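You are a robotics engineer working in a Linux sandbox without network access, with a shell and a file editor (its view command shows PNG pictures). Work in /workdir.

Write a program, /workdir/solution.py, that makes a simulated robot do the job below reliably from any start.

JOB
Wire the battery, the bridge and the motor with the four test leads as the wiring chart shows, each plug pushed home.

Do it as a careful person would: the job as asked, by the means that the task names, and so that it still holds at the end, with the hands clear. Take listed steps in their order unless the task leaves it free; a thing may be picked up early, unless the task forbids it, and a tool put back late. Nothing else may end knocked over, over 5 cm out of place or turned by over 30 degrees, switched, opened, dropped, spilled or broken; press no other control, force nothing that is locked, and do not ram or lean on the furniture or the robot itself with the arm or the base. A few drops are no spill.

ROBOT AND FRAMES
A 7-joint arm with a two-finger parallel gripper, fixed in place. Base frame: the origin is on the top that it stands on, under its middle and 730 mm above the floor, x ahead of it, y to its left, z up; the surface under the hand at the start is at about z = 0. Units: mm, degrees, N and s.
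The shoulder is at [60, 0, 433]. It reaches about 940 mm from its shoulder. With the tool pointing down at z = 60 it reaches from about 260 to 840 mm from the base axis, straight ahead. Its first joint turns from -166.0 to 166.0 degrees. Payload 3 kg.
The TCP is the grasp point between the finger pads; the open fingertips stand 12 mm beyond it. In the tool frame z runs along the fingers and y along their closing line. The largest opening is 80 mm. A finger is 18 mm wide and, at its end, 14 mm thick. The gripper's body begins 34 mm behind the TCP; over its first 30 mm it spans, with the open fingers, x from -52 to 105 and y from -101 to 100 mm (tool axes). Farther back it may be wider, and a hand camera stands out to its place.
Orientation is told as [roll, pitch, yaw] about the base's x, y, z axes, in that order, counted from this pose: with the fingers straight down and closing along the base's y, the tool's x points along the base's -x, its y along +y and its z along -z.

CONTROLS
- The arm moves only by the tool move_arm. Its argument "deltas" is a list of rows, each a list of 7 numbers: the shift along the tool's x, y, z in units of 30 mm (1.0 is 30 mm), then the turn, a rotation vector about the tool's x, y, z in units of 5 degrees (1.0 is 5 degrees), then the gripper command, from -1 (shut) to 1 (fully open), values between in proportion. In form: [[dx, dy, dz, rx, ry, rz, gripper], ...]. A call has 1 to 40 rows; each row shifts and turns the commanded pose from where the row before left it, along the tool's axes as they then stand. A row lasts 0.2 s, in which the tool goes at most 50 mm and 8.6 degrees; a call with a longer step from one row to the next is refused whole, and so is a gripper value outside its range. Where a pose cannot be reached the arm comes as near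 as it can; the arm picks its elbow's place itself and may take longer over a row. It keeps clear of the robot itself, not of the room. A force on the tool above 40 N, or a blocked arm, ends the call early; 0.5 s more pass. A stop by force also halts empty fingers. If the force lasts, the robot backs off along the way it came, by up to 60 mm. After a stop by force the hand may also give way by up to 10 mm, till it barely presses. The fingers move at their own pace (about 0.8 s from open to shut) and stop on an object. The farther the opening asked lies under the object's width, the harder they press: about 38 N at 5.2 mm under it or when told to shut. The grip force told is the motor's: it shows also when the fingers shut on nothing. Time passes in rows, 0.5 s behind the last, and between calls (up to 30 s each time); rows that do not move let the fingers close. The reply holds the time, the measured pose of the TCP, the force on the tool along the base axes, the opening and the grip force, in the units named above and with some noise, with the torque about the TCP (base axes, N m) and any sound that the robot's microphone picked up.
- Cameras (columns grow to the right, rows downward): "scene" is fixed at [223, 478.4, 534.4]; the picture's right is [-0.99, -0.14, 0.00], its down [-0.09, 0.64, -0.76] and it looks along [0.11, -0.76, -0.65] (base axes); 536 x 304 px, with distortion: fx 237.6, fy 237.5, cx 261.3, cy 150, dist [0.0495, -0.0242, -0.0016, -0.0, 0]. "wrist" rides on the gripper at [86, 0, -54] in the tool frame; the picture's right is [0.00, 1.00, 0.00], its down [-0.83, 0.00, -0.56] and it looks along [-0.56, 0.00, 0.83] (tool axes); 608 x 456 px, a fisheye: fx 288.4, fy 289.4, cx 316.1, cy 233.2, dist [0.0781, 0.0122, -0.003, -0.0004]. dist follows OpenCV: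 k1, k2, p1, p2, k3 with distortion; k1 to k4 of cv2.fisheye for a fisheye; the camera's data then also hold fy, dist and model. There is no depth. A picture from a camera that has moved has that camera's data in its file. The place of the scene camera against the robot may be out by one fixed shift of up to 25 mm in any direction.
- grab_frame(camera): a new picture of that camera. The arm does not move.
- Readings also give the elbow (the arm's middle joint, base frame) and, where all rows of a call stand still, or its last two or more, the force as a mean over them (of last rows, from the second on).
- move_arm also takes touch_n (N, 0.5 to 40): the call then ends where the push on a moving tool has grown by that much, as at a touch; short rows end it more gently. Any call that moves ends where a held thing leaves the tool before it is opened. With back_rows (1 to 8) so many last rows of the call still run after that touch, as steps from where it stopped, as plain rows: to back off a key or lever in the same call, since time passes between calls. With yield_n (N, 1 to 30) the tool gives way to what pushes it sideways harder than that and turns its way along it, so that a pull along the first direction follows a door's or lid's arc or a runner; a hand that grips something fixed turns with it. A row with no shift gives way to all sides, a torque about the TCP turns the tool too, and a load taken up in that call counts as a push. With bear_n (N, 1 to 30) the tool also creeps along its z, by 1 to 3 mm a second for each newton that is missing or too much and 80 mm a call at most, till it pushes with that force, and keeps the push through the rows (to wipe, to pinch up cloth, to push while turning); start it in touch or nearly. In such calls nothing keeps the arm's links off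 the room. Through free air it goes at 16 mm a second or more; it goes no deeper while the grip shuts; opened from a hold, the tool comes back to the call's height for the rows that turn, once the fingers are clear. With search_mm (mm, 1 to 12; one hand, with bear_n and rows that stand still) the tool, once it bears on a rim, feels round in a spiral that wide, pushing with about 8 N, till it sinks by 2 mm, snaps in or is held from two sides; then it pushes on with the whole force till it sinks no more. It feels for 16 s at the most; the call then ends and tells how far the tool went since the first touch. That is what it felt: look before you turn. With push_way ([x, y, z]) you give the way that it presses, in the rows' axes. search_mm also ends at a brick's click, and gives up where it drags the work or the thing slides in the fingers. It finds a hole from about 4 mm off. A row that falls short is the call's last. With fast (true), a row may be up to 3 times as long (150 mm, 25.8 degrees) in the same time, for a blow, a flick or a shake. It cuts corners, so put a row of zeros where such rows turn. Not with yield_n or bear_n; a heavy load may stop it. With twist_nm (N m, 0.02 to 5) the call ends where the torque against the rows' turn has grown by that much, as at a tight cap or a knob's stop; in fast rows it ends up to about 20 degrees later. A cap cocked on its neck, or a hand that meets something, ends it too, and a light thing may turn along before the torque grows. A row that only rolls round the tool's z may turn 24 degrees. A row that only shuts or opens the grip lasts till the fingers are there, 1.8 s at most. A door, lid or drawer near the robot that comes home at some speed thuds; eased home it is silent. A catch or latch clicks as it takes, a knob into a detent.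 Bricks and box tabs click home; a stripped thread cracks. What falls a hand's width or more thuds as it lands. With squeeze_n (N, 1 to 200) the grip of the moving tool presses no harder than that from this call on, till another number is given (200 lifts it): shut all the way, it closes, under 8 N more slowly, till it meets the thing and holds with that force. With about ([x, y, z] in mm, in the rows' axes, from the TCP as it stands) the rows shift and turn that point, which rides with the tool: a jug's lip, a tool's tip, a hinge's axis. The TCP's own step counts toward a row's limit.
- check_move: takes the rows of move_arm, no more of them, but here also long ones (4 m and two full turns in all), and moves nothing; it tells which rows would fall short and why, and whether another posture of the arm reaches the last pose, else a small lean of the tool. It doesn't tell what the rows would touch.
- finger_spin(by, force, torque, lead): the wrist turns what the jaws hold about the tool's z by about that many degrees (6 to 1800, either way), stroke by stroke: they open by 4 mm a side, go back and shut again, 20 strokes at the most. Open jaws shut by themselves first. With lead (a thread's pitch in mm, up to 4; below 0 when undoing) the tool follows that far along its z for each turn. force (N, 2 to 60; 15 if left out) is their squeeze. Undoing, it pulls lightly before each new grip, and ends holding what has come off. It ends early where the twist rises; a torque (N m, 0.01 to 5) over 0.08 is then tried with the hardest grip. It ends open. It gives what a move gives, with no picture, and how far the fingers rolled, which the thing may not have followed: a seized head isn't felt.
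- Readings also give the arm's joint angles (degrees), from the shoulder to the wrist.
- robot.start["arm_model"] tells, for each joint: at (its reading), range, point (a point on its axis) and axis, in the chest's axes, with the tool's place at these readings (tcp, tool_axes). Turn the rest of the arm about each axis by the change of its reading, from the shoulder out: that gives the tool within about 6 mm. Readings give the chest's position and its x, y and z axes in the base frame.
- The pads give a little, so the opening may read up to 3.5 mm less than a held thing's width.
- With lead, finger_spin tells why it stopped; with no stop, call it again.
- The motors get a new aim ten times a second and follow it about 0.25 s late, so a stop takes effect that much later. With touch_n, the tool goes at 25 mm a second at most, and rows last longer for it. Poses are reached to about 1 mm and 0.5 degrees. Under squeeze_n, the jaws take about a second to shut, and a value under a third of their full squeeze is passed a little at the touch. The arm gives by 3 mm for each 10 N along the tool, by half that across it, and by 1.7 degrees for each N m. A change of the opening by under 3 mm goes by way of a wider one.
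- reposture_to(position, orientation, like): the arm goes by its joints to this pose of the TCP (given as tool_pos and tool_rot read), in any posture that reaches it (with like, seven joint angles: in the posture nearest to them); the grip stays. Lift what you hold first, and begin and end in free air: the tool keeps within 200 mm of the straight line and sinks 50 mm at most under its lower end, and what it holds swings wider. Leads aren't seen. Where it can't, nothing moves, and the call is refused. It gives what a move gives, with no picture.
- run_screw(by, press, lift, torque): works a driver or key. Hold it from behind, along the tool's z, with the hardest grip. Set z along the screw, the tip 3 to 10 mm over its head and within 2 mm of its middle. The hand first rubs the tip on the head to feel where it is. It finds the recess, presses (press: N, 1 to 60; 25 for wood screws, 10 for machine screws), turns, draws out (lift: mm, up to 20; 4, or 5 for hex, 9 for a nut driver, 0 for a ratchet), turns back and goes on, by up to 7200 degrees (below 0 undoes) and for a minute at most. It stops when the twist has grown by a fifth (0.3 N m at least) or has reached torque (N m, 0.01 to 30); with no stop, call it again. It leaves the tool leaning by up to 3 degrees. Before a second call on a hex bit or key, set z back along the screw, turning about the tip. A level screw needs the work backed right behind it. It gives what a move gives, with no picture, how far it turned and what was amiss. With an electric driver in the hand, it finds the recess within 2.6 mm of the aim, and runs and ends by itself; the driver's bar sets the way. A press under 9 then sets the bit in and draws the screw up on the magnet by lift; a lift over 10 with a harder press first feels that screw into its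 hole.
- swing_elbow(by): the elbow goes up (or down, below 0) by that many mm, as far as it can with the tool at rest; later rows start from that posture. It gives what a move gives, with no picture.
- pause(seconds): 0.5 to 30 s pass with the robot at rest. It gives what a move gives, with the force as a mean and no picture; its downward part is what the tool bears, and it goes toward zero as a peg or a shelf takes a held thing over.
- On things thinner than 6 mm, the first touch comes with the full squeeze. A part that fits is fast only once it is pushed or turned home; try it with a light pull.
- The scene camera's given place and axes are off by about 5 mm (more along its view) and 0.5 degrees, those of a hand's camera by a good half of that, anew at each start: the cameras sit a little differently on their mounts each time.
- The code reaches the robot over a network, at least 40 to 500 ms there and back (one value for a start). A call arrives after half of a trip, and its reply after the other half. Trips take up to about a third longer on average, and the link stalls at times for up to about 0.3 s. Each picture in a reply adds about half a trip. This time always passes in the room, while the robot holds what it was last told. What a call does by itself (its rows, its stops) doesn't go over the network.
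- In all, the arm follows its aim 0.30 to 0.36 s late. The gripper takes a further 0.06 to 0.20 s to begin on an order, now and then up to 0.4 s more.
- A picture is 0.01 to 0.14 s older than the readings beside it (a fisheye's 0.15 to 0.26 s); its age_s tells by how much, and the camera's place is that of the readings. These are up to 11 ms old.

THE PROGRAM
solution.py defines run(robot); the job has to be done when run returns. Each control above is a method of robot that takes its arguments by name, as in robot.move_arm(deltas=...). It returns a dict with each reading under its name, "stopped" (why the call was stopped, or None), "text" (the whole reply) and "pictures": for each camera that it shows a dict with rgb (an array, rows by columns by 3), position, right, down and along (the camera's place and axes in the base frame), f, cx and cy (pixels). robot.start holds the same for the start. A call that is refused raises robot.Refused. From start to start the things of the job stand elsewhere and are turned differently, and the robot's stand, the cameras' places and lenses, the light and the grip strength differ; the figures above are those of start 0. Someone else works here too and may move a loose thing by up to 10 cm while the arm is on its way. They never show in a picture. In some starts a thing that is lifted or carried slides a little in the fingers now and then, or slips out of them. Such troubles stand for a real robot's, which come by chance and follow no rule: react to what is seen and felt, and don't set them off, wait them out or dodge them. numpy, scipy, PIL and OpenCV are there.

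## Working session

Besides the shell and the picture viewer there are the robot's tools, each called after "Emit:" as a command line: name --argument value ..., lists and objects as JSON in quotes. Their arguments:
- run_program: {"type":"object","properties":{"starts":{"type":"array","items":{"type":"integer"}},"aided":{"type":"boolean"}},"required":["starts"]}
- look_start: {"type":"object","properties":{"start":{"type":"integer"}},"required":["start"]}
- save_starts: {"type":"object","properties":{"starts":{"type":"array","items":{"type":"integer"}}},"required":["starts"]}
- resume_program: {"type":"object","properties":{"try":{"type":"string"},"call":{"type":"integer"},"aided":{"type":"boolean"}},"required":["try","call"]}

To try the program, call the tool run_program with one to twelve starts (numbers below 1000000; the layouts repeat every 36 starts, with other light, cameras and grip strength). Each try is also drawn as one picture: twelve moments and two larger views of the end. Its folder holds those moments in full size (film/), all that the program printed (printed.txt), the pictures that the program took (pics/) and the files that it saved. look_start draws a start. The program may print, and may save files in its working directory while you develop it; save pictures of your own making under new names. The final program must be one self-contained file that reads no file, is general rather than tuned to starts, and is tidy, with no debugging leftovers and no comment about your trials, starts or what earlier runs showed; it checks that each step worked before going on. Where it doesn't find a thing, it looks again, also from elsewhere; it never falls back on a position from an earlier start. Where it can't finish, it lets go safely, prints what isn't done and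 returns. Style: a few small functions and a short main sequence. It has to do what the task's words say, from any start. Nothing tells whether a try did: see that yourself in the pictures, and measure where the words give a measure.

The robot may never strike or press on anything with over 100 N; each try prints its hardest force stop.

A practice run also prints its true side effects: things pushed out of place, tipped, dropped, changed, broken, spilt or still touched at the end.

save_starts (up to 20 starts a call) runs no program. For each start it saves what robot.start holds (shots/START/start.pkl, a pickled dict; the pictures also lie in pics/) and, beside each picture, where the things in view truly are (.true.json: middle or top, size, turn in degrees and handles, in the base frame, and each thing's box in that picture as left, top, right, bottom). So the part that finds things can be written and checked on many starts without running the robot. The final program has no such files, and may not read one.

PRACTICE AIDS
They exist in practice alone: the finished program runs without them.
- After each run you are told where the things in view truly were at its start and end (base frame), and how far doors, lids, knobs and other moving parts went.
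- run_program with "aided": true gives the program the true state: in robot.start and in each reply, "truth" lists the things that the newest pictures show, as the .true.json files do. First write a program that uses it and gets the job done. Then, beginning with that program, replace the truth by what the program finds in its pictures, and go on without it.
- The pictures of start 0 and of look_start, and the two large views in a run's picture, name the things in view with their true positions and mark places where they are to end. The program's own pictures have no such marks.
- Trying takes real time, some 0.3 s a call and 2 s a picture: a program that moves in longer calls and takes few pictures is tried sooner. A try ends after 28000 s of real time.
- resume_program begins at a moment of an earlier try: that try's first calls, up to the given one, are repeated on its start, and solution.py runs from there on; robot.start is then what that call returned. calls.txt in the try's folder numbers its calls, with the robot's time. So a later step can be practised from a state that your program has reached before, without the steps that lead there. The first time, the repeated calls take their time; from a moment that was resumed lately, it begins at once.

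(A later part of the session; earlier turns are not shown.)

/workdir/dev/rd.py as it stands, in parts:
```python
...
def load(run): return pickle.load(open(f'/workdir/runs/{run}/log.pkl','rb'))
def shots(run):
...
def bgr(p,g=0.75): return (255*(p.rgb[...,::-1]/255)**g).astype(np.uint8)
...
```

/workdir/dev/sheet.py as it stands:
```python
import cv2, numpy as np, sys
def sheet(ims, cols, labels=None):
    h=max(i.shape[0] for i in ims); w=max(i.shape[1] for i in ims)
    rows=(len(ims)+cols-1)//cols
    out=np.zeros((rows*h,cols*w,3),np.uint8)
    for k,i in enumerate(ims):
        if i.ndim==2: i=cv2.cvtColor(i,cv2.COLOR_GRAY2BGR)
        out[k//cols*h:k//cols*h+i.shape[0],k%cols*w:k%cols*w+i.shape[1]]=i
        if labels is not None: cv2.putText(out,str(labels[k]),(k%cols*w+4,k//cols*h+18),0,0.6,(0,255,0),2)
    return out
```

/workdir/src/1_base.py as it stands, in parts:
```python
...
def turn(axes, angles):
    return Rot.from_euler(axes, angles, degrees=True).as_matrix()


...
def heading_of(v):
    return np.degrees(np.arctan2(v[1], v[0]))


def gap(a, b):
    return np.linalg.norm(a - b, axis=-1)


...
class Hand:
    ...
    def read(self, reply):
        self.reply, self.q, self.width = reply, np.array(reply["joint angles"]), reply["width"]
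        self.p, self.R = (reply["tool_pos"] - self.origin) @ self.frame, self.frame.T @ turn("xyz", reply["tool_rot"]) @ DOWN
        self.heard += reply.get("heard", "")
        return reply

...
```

```bash
cd /workdir/dev; cat > tr.py <<'E'
import sys,re
# condensed trace: only blocks that are not plain successes, unless -a
every='-a' in sys.argv
for r in [a for a in sys.argv[1:] if a!='-a']:
    print('---',r); blocks=[]; n='0'
    for l in open(f'/workdir/runs/{r}/trace.txt'):
        l=l.strip()
        if l[:1].isdigit():
            n=l.split()[0]
            if 'stopped' in l and 'changed by as much' not in l and blocks: blocks[-1].append('!'+n+l[l.index('] ',l.index(' q[')):][1:45])
            continue
        l=re.sub(r'np.float64|(?<=\.\d\d)\d+|\.(?=[ \]])','',l); l=re.sub(r' +',' ',l).replace('[ ','[').replace(' ]',']').replace(', ',',')
        if l.startswith('=='): blocks.append([f'{n}{l[2:]}'])
        elif blocks and not l.startswith(('plugs','hscore')) and not (l.startswith('close') and float(l.split()[-1])>.75 and not every): blocks[-1].append(l.replace('TROUBLE','T:').replace('push 0 0 0','push').replace('height ','h '))
    for b in blocks:
        t='|'.join(b)
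        if every or 'T:' in t or '!' in t or 'harder' in t or t.count('push')>1: print(t[:330])
E
python tr.py 015_start{0,19,4,9,28}; grep -h '^real' ../runs/015*/trace.txt | tr '\n' ' '
```

```text
--- 015_start0
70 IN-|pick [241 -169 6] -10 0 0 4.0|lay out [168 -246 6] -50|push 3.1 snap|h IN- 1.96 -0.0|T: the plug in IN- is not home
116 IN-|pick [228 -271 6] -54 -12 0 4.7|lay out [168 -246 6] -60|push 1.1 snap|h IN- 1.71 -0.0|T: the plug in IN- is not home
158 IN-|pick [185 -204 6] -101 12 0 5.0|T: the black plug is not where it was
167 IN-|pick [183 -211 6] -101 -24 0 5.0|lay out [237 -249 6] -60|push 13.0|push -5 0.5 0 12.3|push 6 0 0 4.5|harder 1.3 snap|h IN- 0.21 -0.0
--- 015_start19
213 COMMON|pick [279 -220 6] -77 12 0 3.5|push 3.0|harder -2.7 snap|h COMMON 0.90 -0.0
249 IN+|h IN+ 2.65 -0.1|T: the plug slipped out
259 IN+|shift [252 -410 18] 159 -> [105 -260 6] -68 (180,0,0,0,-3) 4.7|close [-12 -12 0] 0 0.0|T: the red plug is not where it was
268 IN+|shift [247 -422 15] 89 -> [160 -205 6] -52 (180,0,0,-8,0) 4.9|close [-12 -12 0] 0 0.0|T: the red plug is not where it was
278 IN+|shift [321 -414 16] 147 -> [172 -221 6] -52 (180,0,0,-8,0) 4.8|close [-12 -12 0] 0 0.0|T: the red plug is not where it was
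287 IN+|shift [152 -428 15] 103 -> [97 -241 6] -68 (180,0,0,0,0) 4.6|close [-12 -12 0] 0 0.0|T: the red plug is not where it was
297 IN+|pick [365 -425 6] 88 12 0 4.5|close [-14.4 -18 0] -19 0.09|T: the red plug is not where it was
306 IN+|shift [360 -418 15] 105 -> [172 -221 6] -52 (180,0,0,0,0) 4.5|close [-12 -12 0] 0 0.0|T: the red plug is not where it was
316 IN+|shift [198 -422 15] 89 -> [105 -260 6] -68 (0,0,0,0,0) 4.4|close [-12 -12 0] 0 0.0|T: the red plug is not where it was
325 IN+|lay out [250 -220 6] -90|push 16.9|push -5 0.5 0 15.3|push 6 0 0 17.4|push -5 4 0 16.1|push 11 0 0 17.5|push 0 0 3 16.8|push 0 0 -3 16.8|push -5 8 0 15.8|T: the plug did not go home
533 IN+|shift [245 -416 15] 89 -> [140 -242 6] -60 (180,0,0,0,-3) 4.5|close [-12 -12 0] 0 0.0|T: the red plug is not where it was
543 IN+|shift [150 -426 15] 89 -> [105 -260 6] -68 (180,0,0,0,-3) 4.6|close [-12 -12 0] 0 0.0|T: the red plug is not where it was|real 3809.09
--- 015_start4
12 IN+|pick [258 -191 6] -19 0 0 4.0|lay out [125 -246 6] -50|push 14.6|push -5 0.5 0 3.3 snap|h IN+ 2.80 0.0|T: the plug in IN+ is not home
60 IN+|pick [95 -231 6] -126 0 0 2.8|lay out [195 -249 6] -50|push 13.9|push -5 0.5 0 -0.4 snap|h IN+ 0.55 0.0
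118 IN-|pick [133 -105 6] -18 0 0 3.7|lay out [167 -246 6] -50|push 14.6|push -5 0.5 0 0.5 snap|h IN- 0.55 0.0
179 OUT A|pick [278 -143 6] 169 0 0 2.4|lay out [244 -250 6] -50|push 12.8|push -5 0.5 0 -1.6 snap|h OUT A 0.02 0.1
254 OUT B|pick [336 -227 6] -163 0 0 2.4|lay out [286 -250 6] -50|push 13.5|push -5 0.5 0 -0.6 snap|h OUT B -0.47 0.1
--- 015_start9
12 IN+|pick [212 -226 6] -18 -24 0 5.2|lay out [125 -246 6] -50|push -0.4|harder -5.6|push -5 0.5 0 4.6|harder -8.8|push 6 0 0 -6.3|!47 stopped in row 10: the force on the tool pa|harder -8.3|push -5 4 0 -8.8|!51 stopped in row 8: the force on the tool pas|harder -8.8|push 11 0 0 -8.6|!55 stopped in row 7: the force on the tool 
208 0 V|T: no loose black plug was found within reach
--- 015_start28
12 IN+|pick [223 -228 6] -32 0 0 3.1|lay out [124 -246 6] -50|push 13.2|push -5 0.5 0 12.3|push 6 0 0 14.0|push -5 4 0 12.3|push 11 0 0 14.5|push 0 0 3 13.2|push 0 0 -3 13.0|push -5 8 0 12.0|T: the plug did not go home
161 IN-|pick [101 -209 6] -26 0 0 3.7|lay out [166 -246 6] -50|push 14.3|push -5 0.5 0 -0.4 snap|h IN- -1.18 0.0
221 OUT A|shift [367 -237 6] -155 -> [354 -291 6] -140 (0,-25,0,-8,3) 4.3|T: something is in the fingers' way
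233 OUT A|shift [366 -237 6] -155 -> [340 -273 6] -148 (0,-25,0,-8,0) 4.8|T: something is in the fingers' way
314 OUT B|pick [265 -162 6] -179 0 0 2.4|lay out [284 -250 6] -50|push 14.2|push -5 0.5 0 4.5|!341 stopped in row 12: the force on the tool pa|harder 1.8|push 6 0 0 14.1|push -5 4 0 12.2|push 11 0 0 14.2|push 0 0 3 13.2|push 0 0 -3 13.2|push -5 8 0 12.2|T: the plug did not go home
369 OUT B|pick [256 -199 6] -69 -24 0 4.8|lay out [353 -243 6] -50|push 12.5|push -5 0.5 0 -1.7 snap|h OUT B -0.51 -0.7
real 2555.802407979965 real 3823.2552354335785 real 3809.093959093094 real 3466.4569203853607 real 2448.7820222377777 real 2971.014407157898 real 792.4763958454132 real 2859.6352055072784 real 2040.5630762577057 real 3424.8530955314636 
```

```bash
cd /workdir/dev; python tr.py 015_start{13,27,34,21}
```

```text
--- 015_start13
30 IN+|pick [147 -361 6] -47 -12 0 4.6|lay out [126 -246 6] -50|push 3.6 snap|h IN+ 2.42 0.0|T: the plug in IN+ is not home
125 +12 V|pick [148 -233 9] -32 -12 0 4.6|push 10.2|push -5 0.5 0 9.7|push 6 0 0 10.4|push -5 4 0 2.6|harder -2.5|push 11 0 0 6.9|!163 stopped in row 19: the force on the tool pa|harder -7.3|push 0 0 3 -6.1|!167 stopped in row 9: the force on the tool pas|harder -7.4|push 0 0 -3 -7.7|!171 stopped in row 9: the force on the tool 
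186 +12 V|pick [101 -228 6] -67 0 0 4.2|push 13.9|push -5 0.5 0 12.0|push 6 0 0 13.7|push -5 4 0 2.1|!218 stopped in row 14: the force on the tool pa|harder -7.6|push 11 0 0 -4.9|harder -6.7|push 0 0 3 -7.4|!226 stopped in row 8: the force on the tool pas|harder -7.4|push 0 0 -3 -7.6|!230 stopped in row 8: the force on the tool 
245 +12 V|pick [209 -140 6] 108 12 -3 7.6|close [0.8 0.9 0] 0 0.74|reposture_to REFUSED it found no way there; nothing moved|T: the arm did not get to its place
268 +12 V|shift [188 -195 6] -153 -> [195 -239 6] -84 (0,0,0,0,3) 4.5|T: the fingers did not close on the plug
280 +12 V|pick [185 -193 6] -152 -24 3 6.0|push 7.7|harder -7.5 snap|h +12 V -0.07 -0.4
306 IN-|pick [131 -196 6] -7 -12 0 5.1|lay out [168 -246 6] -50|push 15.4|push -5 0.5 0 0.9 snap|h IN- -0.82 -0.1
340 0 V|pick [225 -252 6] -84 0 -3 3.9|push 15.2|push -5 0.5 0 0.6 snap|h 0 V -0.82 -0.5
371 OUT A|pick [265 -247 6] 157 0 0 2.5|lay out [314 -243 6] -50|push 14.5|push -5 0.5 0 -0.1 snap|h OUT A -0.41 -0.8
--- 015_start27
12 IN+|pick [282 -180 6] 21 -24 0 5.7|lay out [125 -246 6] -50|push 15.0|push -5 0.5 0 0.4 snap|h IN+ -0.28 0.0
124 0 V|pick [205 -211 6] -75 -12 0 3.6|push 14.5|push -5 0.5 0 13.3|push 6 0 0 15.4|push -5 4 0 13.8|push 11 0 0 15.7|push 0 0 3 14.6|push 0 0 -3 14.4|push -5 8 0 13.8|T: the plug did not go home
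--- 015_start34
12 IN+|T: no loose red plug was found within reach
18 IN+|T: no loose red plug was found within reach
24 IN+|T: no loose red plug was found within reach
30 IN+|T: no loose red plug was found within reach
36 IN+|T: no loose red plug was found within reach
42 +12 V|T: no loose red plug was found within reach
48 +12 V|T: no loose red plug was found within reach
54 +12 V|T: no loose red plug was found within reach
60 +12 V|T: no loose red plug was found within reach
66 +12 V|T: no loose red plug was found within reach
120 0 V|pick [215 -227 6] -103 0 3 3.7|T: something is in the fingers' way|real 792.47
--- 015_start21
79 +12 V|pick [234 -272 6] -74 0 0 3.2|push 3.2|!103 stopped in row 17: the force on the tool pa|harder -8.3 snap|h +12 V -2.04 -0.1
130 IN-|pick [100 -295 6] -68 -12 0 5.2|lay out [167 -246 6] -50|push 3.1 snap|h IN- 2.70 -0.3|T: the plug in IN- is not home
203 0 V|pick [289 -230 6] -122 0 0 3.9|T: the fingers did not close on the plug
217 0 V|pick [287 -230 6] -123 0 0 4.3|T: the fingers did not close on the plug
230 0 V|pick [288 -230 6] -123 12 0 4.6|T: the fingers did not close on the plug
242 0 V|pick [285 -230 6] -124 0 0 4.5|T: the fingers did not close on the plug
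255 0 V|pick [284 -229 6] -126 0 0 4.1|T: the fingers did not close on the plug
378 0 V|pick [289 -207 6] -142 0 -3 3.5|push 14.5|push -5 0.5 0 12.6|push 6 0 0 4.6 snap|h 0 V 3.45 -0.4|T: the plug in 0 V is not home
479 0 V|h 0 V 1.95 -0.1|T: the plug in 0 V is not home
```

```bash
cd /workdir/dev; cat > inh.py <<'E'
from rd import *
np.set_printoptions(suppress=True,precision=1,linewidth=200)
X=np.array([0,42,168,210,252,294,408,450,492,534])
for run in sys.argv[1:]:
    log=load(run); k0=[k for n,k,r in log if 'sockets' in k][0]; o,F,S=k0['origin'],k0['frame'],k0['sockets']
    P=shots(run); seat={}
    for p in P:
        for t in p.truth or []:
            if 'plug' in t['name'] and t['tilt']<2 and t['centre'][2]<54:
                c=(np.array(t['centre'])-o)@F; j=gap(S[:,:2],c[:2]).argmin(); seat[j]=c-S[j]
    print(run,'mount',k0['mount'],'socket err',np.mean(list(seat.values()),0),np.std(list(seat.values()),0))
    tr=open(f'/workdir/runs/{run}/trace.txt').read().split('\n'); out=[]
    for p in P:
        if 8<p.opening<13 and p.truth:
            T=[((((np.array(t['centre'])-o)@F)-p.tcp)@p.tool,t) for t in p.truth if 'plug' in t['name']]
            if not T: continue
            v,t=min(T,key=lambda a:np.linalg.norm(a[0])); lean=np.degrees(np.arcsin(p.tool[2,0]))
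            if abs(abs(lean)-45)>3 or (lean<0 and p.tcp[2]<80): continue
            s=(v[0]+v[2])*.7071; n=(v[2]-v[0])*.7071
            if lean>0: out.append(f"\n  {p.i}:{t['name'][:3]} z{p.tcp[2]:.1f} s{s:.1f} n{n:.1f} t{t['tilt']}")
            else:
                j=gap(S[:,:2],p.tcp[:2]).argmin(); h=heading_of(p.tool[:,0]); e=(p.tcp+p.tool@v-S[j]-seat.get(j,0))@turn('z',h)
                k=[k for k,l in enumerate(tr) if l.startswith(f'{p.i} ')][0]; res=[l for l in tr[k:] if l.startswith('push')][0].split()[4:]
                out.append(f"-> s{s:.1f} n{n:.1f} y{v[1]:.1f} t{t['tilt']} h{h:.0f} e{e[:2]} {' '.join(res)}")
    print(*out)
E
python inh.py 015_start{4,28,27,13}
```

```text
015_start4 mount [ 1.3 -2.2 -0.   0.1 -0.3  0.2] socket err [ 0.2 -0.5 12.8] [0.3 0.4 0.2]

  24:red z15.7 s10.3 n9.7 t90 -> s10.6 n8.2 y0.6 t8 h-50 e[1.4 0.1] 14.6 
  71:red z16.4 s9.9 n9.4 t92 -> s10.8 n8.6 y0.1 t7 h-50 e[0.6 0.8] 13.9 
  102:red z15.8 s11.2 n9.8 t90 -> s10.1 n9.9 y-0.4 t1 h-60 e[-0.9  0.5] 0.5 snap 
  131:bla z15.9 s11.0 n9.9 t90 -> s11.5 n8.9 y-0.2 t4 h-50 e[0.6 0.8] 14.6 
  163:bla z16.4 s10.4 n10.4 t90 -> s10.7 n10.8 y0.4 t0 h-80 e[-1.2 -0.8] 0.4 snap 
  191:blu z16.0 s9.1 n10.0 t90 -> s10.2 n9.1 y0.2 t5 h-50 e[ 0. -0.] 12.8 
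  221:blu z15.8 s10.9 n9.8 t90 -> s11.2 n9.5 y0.5 t3 h-90 e[1. 0.] 1.2 snap 
  266:yel z16.0 s9.7 n10.0 t90 -> s11.2 n7.8 y0.1 t7 h-50 e[1.4 0.1] 13.5 
  296:yel z15.7 s10.9 n9.7 t90 -> s10.8 n9.2 y0.0 t0 h-90 e[0. 0.] 1.1 snap
015_start28 mount [-0.9  0.1  0.7  0.1  0.1 -0.1] socket err [-0.1  0.7 12.1] [0.9 0.2 0.2]

  24:red z15.7 s10.4 n9.7 t90 -> s9.8 n8.9 y0.2 t1 h-50 e[ 1.1 -0.9] 13.2 
  99:red z16.0 s9.5 n8.0 t84 -> s9.8 n7.7 y0.2 t1 h-50 e[ 4.1 -0.6] -1.1 snap 
  127:red z15.9 s10.2 n9.9 t89 -> s10.1 n9.9 y0.6 t1 h-80 e[0.8 0.6] -0.1 snap 
  174:bla z15.8 s11.3 n9.8 t90 -> s11.7 n8.5 y-0.5 t4 h-50 e[1.9 1.2] 14.3 
  206:bla z16.4 s9.4 n10.4 t91 -> s10.2 n10.1 y-0.4 t1 h-80 e[1.1 2. ] -1.0 snap 
  273:blu z15.9 s10.2 n9.9 t90 -> s10.9 n9.4 y0.2 t1 h-60 e[1.  0.3] -1.0 snap 
  300:blu z16.2 s10.9 n10.2 t90 -> s10.8 n9.7 y-0.3 t1 h-90 e[ 1.4 -1.4] -0.0 snap 
  326:yel z16.9 s10.8 n10.9 t90 -> s11.6 n9.5 y-0.2 t6 h-50 e[2.  0.2] 14.2 
  380:yel z16.3 s9.6 n10.3 t89 -> s10.1 n9.5 y-0.4 t2 h-50 e[ 1.1 -0.9] 12.5 
  410:yel z16.2 s12.2 n10.2 t90 -> s11.2 n10.4 y0.2 t1 h-90 e[-0.  -1.4] 0.9 snap
015_start27 mount [-3.5  1.   0.9  0.  -0.2  0.1] socket err [ 0.3  0.2 13.2] [0.3 0.5 0.2]

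  24:red z15.8 s10.5 n9.8 t90 -> s10.4 n8.3 y0.4 t8 h-50 e[ 1.5 -1.3] 15.0 
  58:red z16.3 s9.2 n10.3 t90 -> s9.3 n10.5 y-0.5 t0 h-80 e[ 1.  -0.2] -0.3 snap 
  107:bla z16.5 s9.4 n10.5 t90 -> s9.9 n9.4 y0.2 t4 h-50 e[ 2.2 -0.5] 0.3 snap 
  136:bla z16.6 s10.7 n9.6 t92 -> s11.0 n10.1 y0.4 t3 h-80 e[-0.2 -1. ] 14.5 
  190:bla z16.3 s10.2 n9.3 t86 -> s10.1 n9.9 y0.2 t3 h-70 e[-0.3 -0.9] 0.8 snap 
  217:blu z15.7 s9.1 n9.7 t90 -> s10.1 n9.8 y-0.2 t3 h-50 e[ 0. -0.] -0.6 snap 
  244:blu z15.9 s9.9 n9.9 t90 -> s9.8 n10.0 y0.4 t1 h-90 e[-0.  0.] 0.5 snap 
  271:yel z15.8 s9.0 n9.8 t90 -> s9.5 n9.5 y-0.3 t0 h-50 e[-0.  0.] -0.4 snap 
  298:yel z16.0 s11.1 n10.0 t90 -> s10.6 n9.6 y-0.5 t1 h-80 e[-0.  0.] 1.0 snap
015_start13 mount [ 1.9  1.2 -1.3  0.1 -0.2 -0.2] socket err [ 1.   0.4 13.2] [0.7 0.4 0.2]

  43:red z15.9 s10.0 n9.9 t91 -> s10.5 n9.3 y0.2 t1 h-50 e[ 0.1 -1. ] 3.6 snap 
  109:red z16.3 s9.7 n10.4 t90 -> s10.5 n10.4 y0.3 t0 h-50 e[ 0.1 -1. ] 0.4 snap 
  138:red z19.8 s7.0 n10.8 t100 -> s6.9 n10.8 y0.4 t16 h-60 e[-1.4 -2.5] 10.2 
  197:red z18.2 s9.7 n12.2 t90 -> s9.8 n12.1 y0.9 t2 h-60 e[-0.4 -2.2] 13.9 
  257:red z19.0 s2.3 n13.0 t89 
  291:red z15.9 s3.5 n8.9 t90 
  319:bla z15.6 s10.9 n9.6 t90 -> s11.2 n8.7 y0.2 t5 h-50 e[ 1.1 -0.9] 15.4 
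  352:bla z16.4 s11.0 n10.4 t90 -> s11.3 n9.6 y0.4 t5 h-80 e[ 0.9 -3. ] 15.2 
  383:blu z16.0 s10.9 n10.0 t90 -> s10.8 n8.8 y0.1 t5 h-50 e[ 1.1 -0.9] 14.5 
  413:blu z15.9 s10.1 n9.9 t91 -> s11.0 n9.4 y0.6 t1 h-90 e[ 1.4 -1.4] 0.8 snap 
  439:yel z16.2 s11.2 n10.2 t90 -> s10.2 n10.2 y0.5 t1 h-50 e[ 0.1 -1. ] 0.4 snap 
  466:yel z15.9 s8.4 n9.9 t90 -> s9.6 n10.5 y-0.3 t3 h-90 e[ 0.7 -0.7] -0.1 snap
```

```bash
cd /workdir/runs; sed -n '/^35 /,/^48 /p;/^110 /,/^116 /p' 015_start28/trace.txt | cut -c1-150; cd ../dev;  python -c "
from rd import *
def nxt(run,i,n=0): return [p for p in shots(run) if p.i>=i and (n==0 and p.opening<13 and 80<p.tcp[2]<95 or n==1)][0]
L=[nxt('015_start28',30),nxt('015_start28',105),nxt('015_start27',137),nxt('015_start0',85),nxt('015_start0',130),nxt('015_start4',25),nxt('015_start13',45),nxt('015_start21',140),nxt('015_start21',390),nxt('015_start21',208,1),nxt('015_start19',261,1),nxt('015_start13',139)]
cv2.imwrite('a.png',sheet([cv2.resize(bgr(p),None,fx=.75,fy=.75,interpolation=cv2.INTER_AREA) for p in L],4,[f'{p.run[9:]} {p.i}' for p in L]))
"
```

```text
35 grab_frame {'camera': 'wrist'} taken
36 67.4 move1  [16.0,544.8,84.9] [0.1,-44.8,175.1] F[-0.8,0.0,-0.3] w11.3/34 q[77,43,8,116,64,45,-148]  
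37 71.2 move28 {'touch_n': 20} [16.5,546.2,77.0] [0.1,-45.4,175.2] F[-0.4,-0.5,1.2] w11.3/34 q[77,44,8,115,64,45,-149] stopped in row 16: the force on
push 0 0 0 13.2 
38 72.9 move5 {'touch_n': 15} [15.4,545.6,87.1] [-0.2,-49.7,175.0] F[-0.2,-0.9,-1.2] w11.3/34 q[74,44,10,115,65,48,-150]  
39 73.8 move1  [14.5,545.8,84.1] [-0.1,-49.7,175.0] F[-0.8,0.3,0.1] w11.3/34 q[74,44,10,115,65,48,-150]  
40 77.1 move28 {'touch_n': 20} [14.6,546.2,76.1] [-0.2,-49.7,175.0] F[-1.2,0.2,2.4] w11.3/34 q[74,46,10,114,65,48,-151] stopped in row 14: the force o
push -5 0.5 0 12.3 
41 78.8 move5 {'touch_n': 15} [15.2,545.7,88.3] [0.3,-38.7,174.7] F[0.1,0.2,1.5] w11.3/34 q[80,41,8,118,61,39,-144]  
42 79.7 move1  [15.2,545.5,83.9] [0.3,-38.8,174.7] F[0.2,0.0,0.4] w11.3/34 q[80,42,8,117,61,39,-144]  
43 83.0 move28 {'touch_n': 20} [15.6,545.8,77.8] [0.3,-38.8,174.7] F[-0.2,0.1,2.4] w11.3/34 q[79,42,8,117,61,38,-144] stopped in row 14: the force on 
push 6 0 0 14.0 
44 84.7 move5 {'touch_n': 15} [10.3,544.6,88.4] [-0.3,-50.3,175.3] F[0.5,-0.6,0.3] w11.3/34 q[72,44,12,115,64,48,-150]  
45 85.6 move1  [11.1,545.7,84.8] [-0.2,-50.2,175.2] F[0.0,0.3,-1.0] w11.3/34 q[72,45,12,115,64,48,-150]  
46 89.0 move28 {'touch_n': 20} [12.8,546.3,76.1] [-0.2,-50.3,175.1] F[0.0,-0.8,1.9] w11.3/34 q[72,46,12,114,64,47,-150] stopped in row 14: the force o
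push -5 4 0 12.3 
47 90.7 move5 {'touch_n': 15} [14.8,546.2,87.0] [0.2,-33.9,175.2] F[-0.1,-0.4,-0.2] w11.3/34 q[81,40,8,118,57,35,-140]  
48 91.6 move1  [15.6,545.6,84.0] [0.2,-33.9,175.1] F[-0.3,-0.1,0.9] w11.3/34 q[81,41,8,118,57,34,-140]  
110 209.4 move28 {'touch_n': 20} [13.3,546.0,62.7] [0.0,-45.2,175.1] F[-2.1,1.9,0.3] w11.3/34 q[77,46,9,114,65,44,-150] stopped in row 27: the force o
push 0 0 0 -1.1 snap
111 grab_frame {'camera': 'wrist'} taken
112 210.8 move2  [15.4,546.5,62.9] [0.1,-44.8,175.0] F[0.0,0.1,-0.5] w22.4/0 q[77,46,8,114,64,44,-149]  {'mean force': [-0.54, 0.1, -0.24]}
113 213.7 move11  [87.2,539.1,100.6] [0.1,-44.8,175.1] F[-0.4,0.6,-0.9] w22.4/0 q[72,41,5,116,58,50,-148]  
114 grab_frame {'camera': 'wrist'} taken
hscore 0.57
height IN+ -0.9328272151195236 0.0
115 215.9 move7  [118.9,536.8,185.6] [0.1,-44.8,175.0] F[0.3,-0.3,0.8] w22.4/0 q[70,30,2,119,53,58,-143]  
== +12 V
116 218.1 repo  [139.6,555.8,219.2] [24.5,-9.8,156.9] F[0.1,0.6,0.5] w22.4/0 q[76,31,2,105,14,67,-89]  
```

View /workdir/dev/a.png

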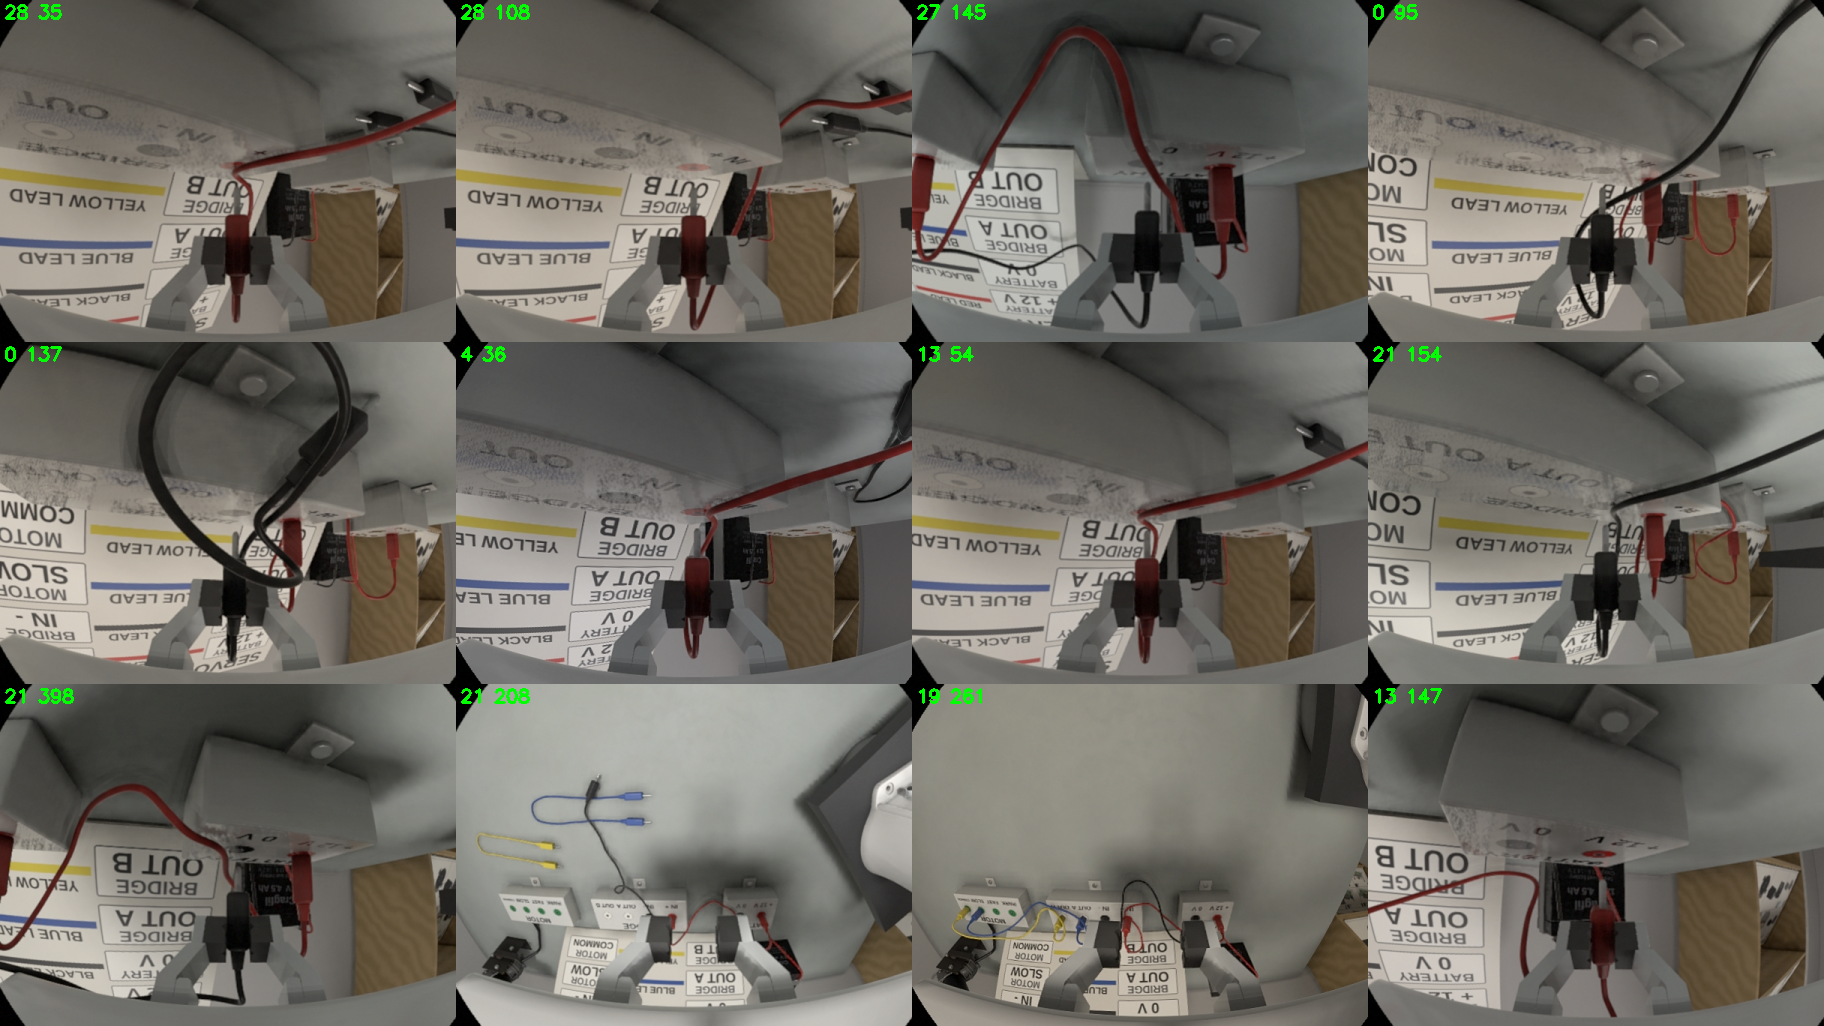

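```bash
cd /workdir; wc -l src/*.py; cat src/1_base.py src/2_row.py
```

```text
  239 src/1_base.py
  124 src/2_row.py
   45 src/3_bench.py
  132 src/4_see.py
   86 src/5_plan.py
  189 src/6_act.py
   17 src/stub.py
   11 src/x1.py
  843 total
"""Wire the battery, the bridge and the motor with the four test leads.

The hand camera finds the row of sockets and is calibrated on it. From then on poses are in the bench's frame:
x runs along the row from the battery's +12 V, y points to the chart. A lying plug is gripped with the hand
leaning 45 degrees one way; with the hand leaning 45 degrees the other way its pin points down.
"""
from collections import Counter, namedtuple
from contextlib import suppress
from functools import lru_cache
from itertools import product

import cv2
import numpy as np
from scipy import ndimage
from scipy.optimize import least_squares
from scipy.spatial.transform import Rotation as Rot

SOCKETS = ["+12 V", "0 V", "IN+", "IN-", "OUT A", "OUT B", "PARK", "FAST", "SLOW", "COMMON"]
# The chart's connections, in the order in which they are made.
WIRING = {"IN+": "red", "+12 V": "red", "IN-": "black", "0 V": "black",
          "OUT A": "blue", "SLOW": "blue", "OUT B": "yellow", "COMMON": "yellow"}
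COLOURS = ["red", "black", "blue", "yellow"]
PITCH, TOP = 42.0, 40.0
UP, DOWN = np.array([0.0, 0.0, 1.0]), np.diag([-1.0, 1.0, -1.0])
LENS, SIGHT = np.array([86.0, 0.0, -54.0]), np.array([-0.56, 0.0, 0.83])
# Joint angles that bring an arm which reaches round the back of the robot's mast over its top.
OVER_THE_MAST = [[35, -45, 70, 100, 42, 95, 100], [46, -43, 62, 95, 42, 55, 100], [66, -49, 48, 90, 38, 45, 95],
                 [85, -55, 35, 85, 35, 40, 90], [80, -40, -10, 65, 5, 45, 20], [70, -28, -15, 95, 0, 58, 10], [60, -15, -20, 125, 0, 70, 0]]
# Manners of gripping a lying plug: flip, skew and lean of the hand, and its shift along and across the plug.
LEANING = [(0, skew, 45, abs(skew) / 7 - 6, aside) for skew in (0, -12, 12, -24, 24) for aside in (0, -3, 3)]
UPRIGHT = list(product((0, 180), (0, -25, 25), (0, -20, 20, 40), (0, -8, 8), (0, -3, 3)))

Plug = namedtuple("Plug", "colour centre axis score")


class Trouble(Exception):
    """A step did not work."""


def turn(axes, angles):
    return Rot.from_euler(axes, angles, degrees=True).as_matrix()


def facing(heading, lean=0.0):
    """Tool axes: the camera's side points along heading, and a positive lean raises it."""
    return turn("z", heading + 180) @ DOWN @ turn("y", lean)


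def way(heading):
    return np.array([np.cos(np.radians(heading)), np.sin(np.radians(heading)), 0.0])


def heading_of(v):
    return np.degrees(np.arctan2(v[1], v[0]))


def gap(a, b):
    return np.linalg.norm(a - b, axis=-1)


@lru_cache
def hand_blocks(opening):
    """Points on the fingers, the palm, the cameras and the wrist, block by block, in the tool's axes."""
    y = opening / 2
    fingers = [(-9, 9, s * (y + inner), s * (y + outer), z0, z1) for s in (-1, 1)
               for inner, outer, z0, z1 in ((0, 14, -4, 12), (0, 22, -16, -4), (5, 34, -34, -16))]
    blocks = []
    for block in fingers + [(-24, 24, -101, 101, -100, -34), (-52, -30, -17, 17, -79, -44), (75, 105, -14, 14, -75, -49),
                            (-48, 48, -48, 48, -200, -100), (-110, 110, -110, 110, -330, -200)]:
        ends = np.reshape(block, (3, 2))
        grid = np.stack(np.meshgrid(*[np.linspace(a, b, 2 + int(abs(b - a) / (8 - ends[2, 1] / 8))) for a, b in ends]), -1)
        blocks.append(grid[(grid[..., None] == ends).any((-1, -2))])
    return blocks


class Arm:
    """The arm's kinematics, in the base frame."""

    def __init__(self, start):
        model, chest = start["arm_model"], np.array(start["chest axes"]).T
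        self.zero, (self.low, self.high) = np.array(model["at"]), np.array(model["range"]).T
        self.points = np.array(model["point"]) @ chest.T + start["chest position"]
        self.axes = np.array(model["axis"]) @ chest.T
        self.tcp = chest @ model["tcp"] + start["chest position"]
        self.tool = chest @ np.array(model["tool_axes"]).T

    def forward(self, q):
        R, t, points, axes = np.eye(3)[None], np.zeros((1, 3)), [], []
        for j in range(7):
            points.append(np.broadcast_to(R @ self.points[j] + t, (len(q), 3)))
            R = R @ Rot.from_rotvec(np.outer(q[:, j] - self.zero[j], self.axes[j]), degrees=True).as_matrix()
            axes.append(R @ self.axes[j])
            t = points[j] - R @ self.points[j]
        return R @ self.tcp + t, R @ self.tool, np.stack(points, 1), np.stack(axes, 1)

    def solve(self, p, R, q):
        for _ in range(20):
            tcp, tool, points, axes = self.forward(q)
            miss = np.c_[(p - tcp) / 300, Rot.from_matrix(R @ tool.transpose(0, 2, 1)).as_rotvec()]
            J = np.concatenate([np.cross(axes, tcp[:, None] - points) / 300, axes], 2)
            dq = (J @ np.linalg.solve(J.transpose(0, 2, 1) @ J + 1e-3 * np.eye(6), miss[..., None]))[..., 0]
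            dq /= np.maximum(1, np.abs(dq).max(1, keepdims=True) / 0.5)
            q = np.clip(q + np.degrees(dq), self.low + 2, self.high - 2)
        return q, np.linalg.norm(miss, axis=1) < 0.003

    def posture(self, p, R):
        """The most relaxed joint angles for a pose, and their strain."""
        bearing = heading_of(p - self.points[0])
        seeds = [[bearing - q3, 30, q3, 120, q5, 30, q7] for q3, q5, q7 in product((-40, -20, 0, 20, 40), (-70, 0, 70), (-160, -50, 60))]
        q, good = self.solve(p, R, np.array(seeds))
        tight = np.clip(1 - np.minimum(q - self.low, self.high - q) / 30, 0, 1)
        strain = (q[:, 2] / 45) ** 2 + (q[:, 4] / 120) ** 2 + 3 * (tight ** 2).sum(1) + 50 * (q[:, 1] < -40) + ((62 - q[:, 3]).clip(0) / 11) ** 2
        strain[~good] = np.inf
        return q[strain.argmin()], strain.min()

    def route(self, q0, q1, splits=3):
        """Joint angles on the way to q1 that keep the tool near the straight line."""
        q = np.linspace(q0, q1, 9)
        tcp, tool, _, _ = self.forward(q)
        line = np.linspace(tcp[0], tcp[-1], 9)
        if splits == 0 or (gap(tcp, line).max() < 35 and np.abs(q1 - q0)[:6].max() < 70):
            return [q1]
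        middle = self.solve(line[4], tool[4], q[4:5])[0][0]
        return self.route(q0, middle, splits - 1) + self.route(middle, q1, splits - 1)


class Hand:
    """The gripper and its camera, with poses in a frame of choice."""

    def __init__(self, robot):
        self.robot, self.arm = robot, Arm(robot.start)
        self.origin, self.frame = np.zeros(3), np.eye(3)
        self.opening, self.mount, self.heard = 80.0, np.zeros(6), ""
        self.reframe(self.origin, 0, robot.start)

    def reframe(self, origin, heading, reply=None):
        self.origin, self.frame = origin * [1, 1, 0], turn("z", heading)
        self.read(reply or self.reply)
        self.aim = self.p, self.R

    def read(self, reply):
        self.reply, self.q, self.width = reply, np.array(reply["joint angles"]), reply["width"]
        self.p, self.R = (reply["tool_pos"] - self.origin) @ self.frame, self.frame.T @ turn("xyz", reply["tool_rot"]) @ DOWN
        self.heard += reply.get("heard", "")
        return reply

    def posture(self, p, R):
        return self.arm.posture(self.frame @ p + self.origin, self.frame @ R)

    def send(self, rows, **options):
        """Run rows; tell whether they ran to their end."""
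        stopped = self.read(self.robot.move_arm(deltas=np.array(rows).tolist(), **options))["stopped"]
        if stopped or gap(self.p, self.aim[0]) > 3:
            self.aim = self.p, self.R
            return False
        return True

    def move(self, p, R=None, step=15.0, **options):
        """Go in a straight line; tell whether the hand arrived."""
        p0, R0 = self.aim
        spin = Rot.from_matrix(np.eye(3) if R is None else R0.T @ R).as_rotvec(degrees=True)
        n = int(np.ceil(max(gap(p, p0) / step, np.linalg.norm(spin) / 6, 1)))
        poses = [(p0 + (p - p0) * k / n, R0 @ Rot.from_rotvec(spin * k / n, degrees=True).as_matrix()) for k in range(n + 1)]
        rows = [[*(axes.T @ (p - p0) / n / 30), *(spin / n / 5), self.opening / 40 - 1] for _, axes in poses[:-1]]
        for k in range(0, n, 40):
            self.aim = poses[min(k + 40, n)]
            if not self.send(rows[k:k + 40], **options):
                return False
        return True

    def grip(self, opening):
        self.opening = opening
        self.send([[0, 0, 0, 0, 0, 0, opening / 40 - 1]] * 2)

    def swing(self, route, pose=None):
        """Go through free air by these joint angles, and end at this exact pose of the base frame."""
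        tcps, tools, _, _ = self.arm.forward(route)
        tcps[-1], tools[-1] = pose or (tcps[-1], tools[-1])
        for like, tcp, tool in zip(route, tcps, tools):
            angles = Rot.from_matrix(tool @ DOWN).as_euler("xyz", degrees=True)
            try:
                if self.read(self.robot.reposture_to(position=tcp.tolist(), orientation=angles.tolist(), like=like.tolist()))["stopped"]:
                    break
            except self.robot.Refused:
                continue
        self.aim = self.p, self.R

    def travel(self, p, R):
        """Go through free air to a pose, in a relaxed posture."""
        q, strain = self.posture(p, R)
        if strain < np.inf:
            self.swing(np.array(self.arm.route(self.q, q)), (self.frame @ p + self.origin, self.frame @ R))
        if gap(self.p, p) > 3 or np.abs(self.R - R).max() > 0.05:
            raise Trouble("the arm did not get to its place")
        self.aim = p, R

    def look(self):
        data = dict(self.robot.grab_frame(camera="wrist")["pictures"]["wrist"])
        data["position"] = data["position"] - self.origin
        data.update({key: data[key] @ self.frame for key in ("position", "right", "down", "along")})
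        return Picture(data, self.R, self.mount, self.p, self.width)

    def look_from(self, lens, heading, lean):
        R = facing(heading, lean)
        self.travel(lens - R @ LENS, R)
        return self.look()


class Picture:
    def __init__(self, data, tool=np.eye(3), mount=np.zeros(6), tcp=None, opening=None):
        self.data, self.tool, self.tcp, self.opening = data, tool, tcp, opening
        self.rgb = data["rgb"].astype(np.float32)
        self.remount(mount)

    def remount(self, mount):
        data = self.data
        self.position = data["position"] + self.tool @ mount[:3]
        self.axes = Rot.from_rotvec(mount[3:], degrees=True).as_matrix() @ np.array([data["right"], data["down"], data["along"]])
        return self

    def project(self, points):
        data, v = self.data, (points - self.position) @ self.axes.T
        k, r = data["dist"], np.hypot(v[..., 0], v[..., 1]) + 1e-9
        t = np.minimum(np.arctan2(r, v[..., 2]), 1.2)
        if data["model"] == "fisheye":
            bent = t * np.polyval([k[3], k[2], k[1], k[0], 1], t * t)
        else:
            bent = np.tan(t) * np.polyval([k[1], k[0], 1], np.minimum(np.tan(t) ** 2, 2))
        return v[..., :2] * (bent / r)[..., None] * [data["f"], data["fy"]] + [data["cx"], data["cy"]]

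    def lookup(self, image, points, outside=0.0):
        """An image's values at a 2-D array of points in space."""
        uv = self.project(points).astype(np.float32)
        return cv2.remap(image, uv[..., 0], uv[..., 1], cv2.INTER_LINEAR, borderValue=(outside,) * 4)

    def sample(self, points):
        return np.log(self.lookup(self.rgb, points) + 12)


def patch(centre, half, step):
    x, y = np.meshgrid(*[np.arange(-half, half + step / 2, step)] * 2, indexing="ij")
    return centre + np.stack([x, y, 0 * x], -1)


def peaks(score, points, least, most=40):
    at = np.argwhere((score == ndimage.maximum_filter(score, 7)) & (score > least))
    return points[tuple(at[np.argsort(-score[tuple(at.T)])][:most].T)]


def find_motor(picture, base=np.zeros(3), step=2.5):
    """Score, middle and heading of the best row of four green sockets."""
    points = patch(base + TOP * UP, 1000, step)
    view = picture.sample(points)
    r, g, b = np.moveaxis(cv2.GaussianBlur(view, (0, 0), 4 / step) - cv2.GaussianBlur(view, (0, 0), 12 / step), -1, 0)
    green = np.minimum(np.minimum(g - r, 2 * (g - b)), -r)
    ways = np.array([way(h) * scale for h in np.arange(0, 360, 1.5) for scale in (0.94, 1, 1.06)])
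    best = (0.0, None, None)
    for first in peaks(green, points, 0.03):
        row = first + ways[:, None] * np.arange(7)[:, None] * PITCH / 2
        v = ndimage.map_coordinates(green, np.moveaxis((row - points[0, 0])[..., :2] / step, -1, 0), order=1)
        score = v[:, ::2].min(1) - v[:, 1::2].max(1).clip(0)
        k = score.argmax()
        if score[k] > best[0]:
            best = (score[k], row[k, 3], heading_of(ways[k] * np.sign(np.cross(ways[k], first - base)[2])))
    return best


def find_sockets(picture, motor, heading, step=1.5):
    """Rough places of the ten sockets, from the battery's +12 V to the motor's COMMON."""
    along = way(heading)
    points = patch(motor - 300 * along, 400, step)
    view = picture.sample(points)
    r, g, b = np.moveaxis(cv2.GaussianBlur(view, (0, 0), 4 / step) - cv2.GaussianBlur(view, (0, 0), 12 / step), -1, 0)
    dark = -(r + g + b) / 3 - 2 * np.abs(r - g)
    pairs = []
    for red in peaks(np.minimum(r - g, -b), points, 0.04):
        x, y, _ = turn("z", -heading) @ (red - motor)
        v = ndimage.map_coordinates(dark, ((red + np.outer([0.5, 1, 1.5], along * PITCH) - points[0, 0])[:, :2] / step).T, order=1)
        if abs(y) < 30 and x < -150 and v[1] - max(v[0], v[2], 0) > 0.03:
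            pairs.append((x, red))
    if len(pairs) != 2:
        raise Trouble("the battery's and the bridge's sockets were not found")
    (_, battery), (_, bridge) = sorted(pairs, key=lambda pair: pair[0])
    return np.array([first + along * PITCH * k for first, n in ((battery, 2), (bridge, 4), (motor - 1.5 * PITCH * along, 4)) for k in range(n)])


def spot_socket(picture, guess, white, reach, step=0.4):
    """The pixel of a socket's middle: its coloured collar, or the dark hole of a white one."""
    points = patch(guess, reach + 13, step)
    grey = picture.sample(points).mean(-1)
    radius, soft = (2.2, 1.2) if white else (8.5, 1.2)
    offsets = patch(np.zeros(3), 12, step)
    r = np.linalg.norm(offsets, axis=-1) + 1e-9
    edge = (r - radius) * np.exp(-((r - radius) / soft) ** 2 / 2) / np.maximum(r, 1)
    sector = (np.arctan2(offsets[..., 1], offsets[..., 0]) // (np.pi / 3)).astype(int)
    parts = []
    for k in range(-3, 3):
        outer, inner = (edge * (sector == k)).clip(0), (-edge * (sector == k)).clip(0)
        parts.append(cv2.filter2D(grey, -1, (outer / outer.sum() - inner / inner.sum()).astype(np.float32)))
    score = np.where(np.abs(points - guess).max(-1) <= reach, np.mean(parts, 0), 0)
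    i, j = np.unravel_index(score.argmax(), score.shape)
    if np.min(parts, 0)[i, j] < max(0.03, 0.45 * score[i, j]) or score[i - 1:i + 2, j - 1:j + 2].min() == 0:
        return None
    shift = [(a - c) / (2 * (a - 2 * b + c)) for a, b, c in (score[i - 1:i + 2, j], score[i, j - 1:j + 2])]
    return picture.project(points[i, j] + step * np.array([*shift, 0]))


def calibrate(pictures, sockets):
    """Fit the sockets' places and the hand camera's mounting to all pictures at once."""
    x = np.r_[np.zeros(6), sockets[:, :2].ravel(), TOP, TOP]
    white = np.isin(np.arange(10), (4, 5))

    def places(x):
        return np.c_[x[6:26].reshape(10, 2), np.where(white, x[27], x[26])]

    def misses(x):
        fitted = np.array([picture.remount(x[:6]).project(places(x)) for picture in pictures])
        gaps = np.linalg.norm(np.diff(places(x)[:, :2], axis=0), axis=1)[[0, 2, 3, 4, 6, 7, 8]]
        return np.r_[np.concatenate([(fitted[n, k] - uv) / 0.3 for n, k, uv in seen]), x[:3] / 4, x[3:6] / 0.4, (gaps - PITCH) / 0.2, (x[26:] - TOP) / 5]

    for reach in (12, 3):
        seen = [(n, k, spot_socket(picture.remount(x[:6]), place, white[k], reach))
                for n, picture in enumerate(pictures) for k, place in enumerate(places(x))
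                if np.linalg.norm(place - picture.position) < (330 if white[k] else 420)]
        seen = [sight for sight in seen if sight[2] is not None]
        fit = least_squares(misses, x, loss="cauchy", f_scale=2)
        x = fit.x
    if len(seen) < 20 or np.median(np.abs(fit.fun)) > 2:
        raise Trouble("the sockets were not seen clearly")
    return x[:6], places(x)


def glimpse_motor(hand):
    """Find the motor's sockets in the start pictures, or else by looking around."""
    score, motor, heading = max((find_motor(Picture(data)) for data in hand.robot.start["pictures"].values()), key=lambda found: found[0])
    hand.move(hand.p * [1, 1, 0] + 380 * UP, step=25)
    if hand.reply["elbow"][0] < -100:
        hand.swing(np.array(OVER_THE_MAST))
    bearing = heading_of(hand.p)
    for swing in (0, -35, -70, 35, -105):
        if score > 0.1:
            break
        hand.travel(330 * way(bearing + swing) + 400 * UP, facing(bearing + swing + 180, -15))
        score, motor, heading = find_motor(hand.look())
    if score <= 0.1:
        raise Trouble("the motor's sockets were not found")
    return motor, heading


def find_bench(hand):
    """Measure the sockets, calibrate the hand camera on them and take the bench's frame."""
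    hand.reframe(*glimpse_motor(hand))
    pictures = []
    for x, y, heading, lean, distance in ((-240, -60, -90, 15, 350), (-300, -40, 0, 0, 260), (-240, 0, -90, -20, 230),
                                          (-240, -100, -90, 34, 230), (-180, -40, 180, 0, 260)):
        pictures.append(hand.look_from([x, y, TOP] - facing(heading, lean) @ SIGHT * distance, heading, lean))
    _, motor, heading = find_motor(pictures[0], base=-hand.origin @ hand.frame)
    hand.mount, sockets = calibrate(pictures, find_sockets(pictures[0], motor, heading))
    sockets = sockets @ hand.frame.T + hand.origin
    hand.reframe(sockets[0], heading_of(sockets[-1] - sockets[0]))
    return Bench((sockets - hand.origin) @ hand.frame, -hand.origin @ hand.frame)
```

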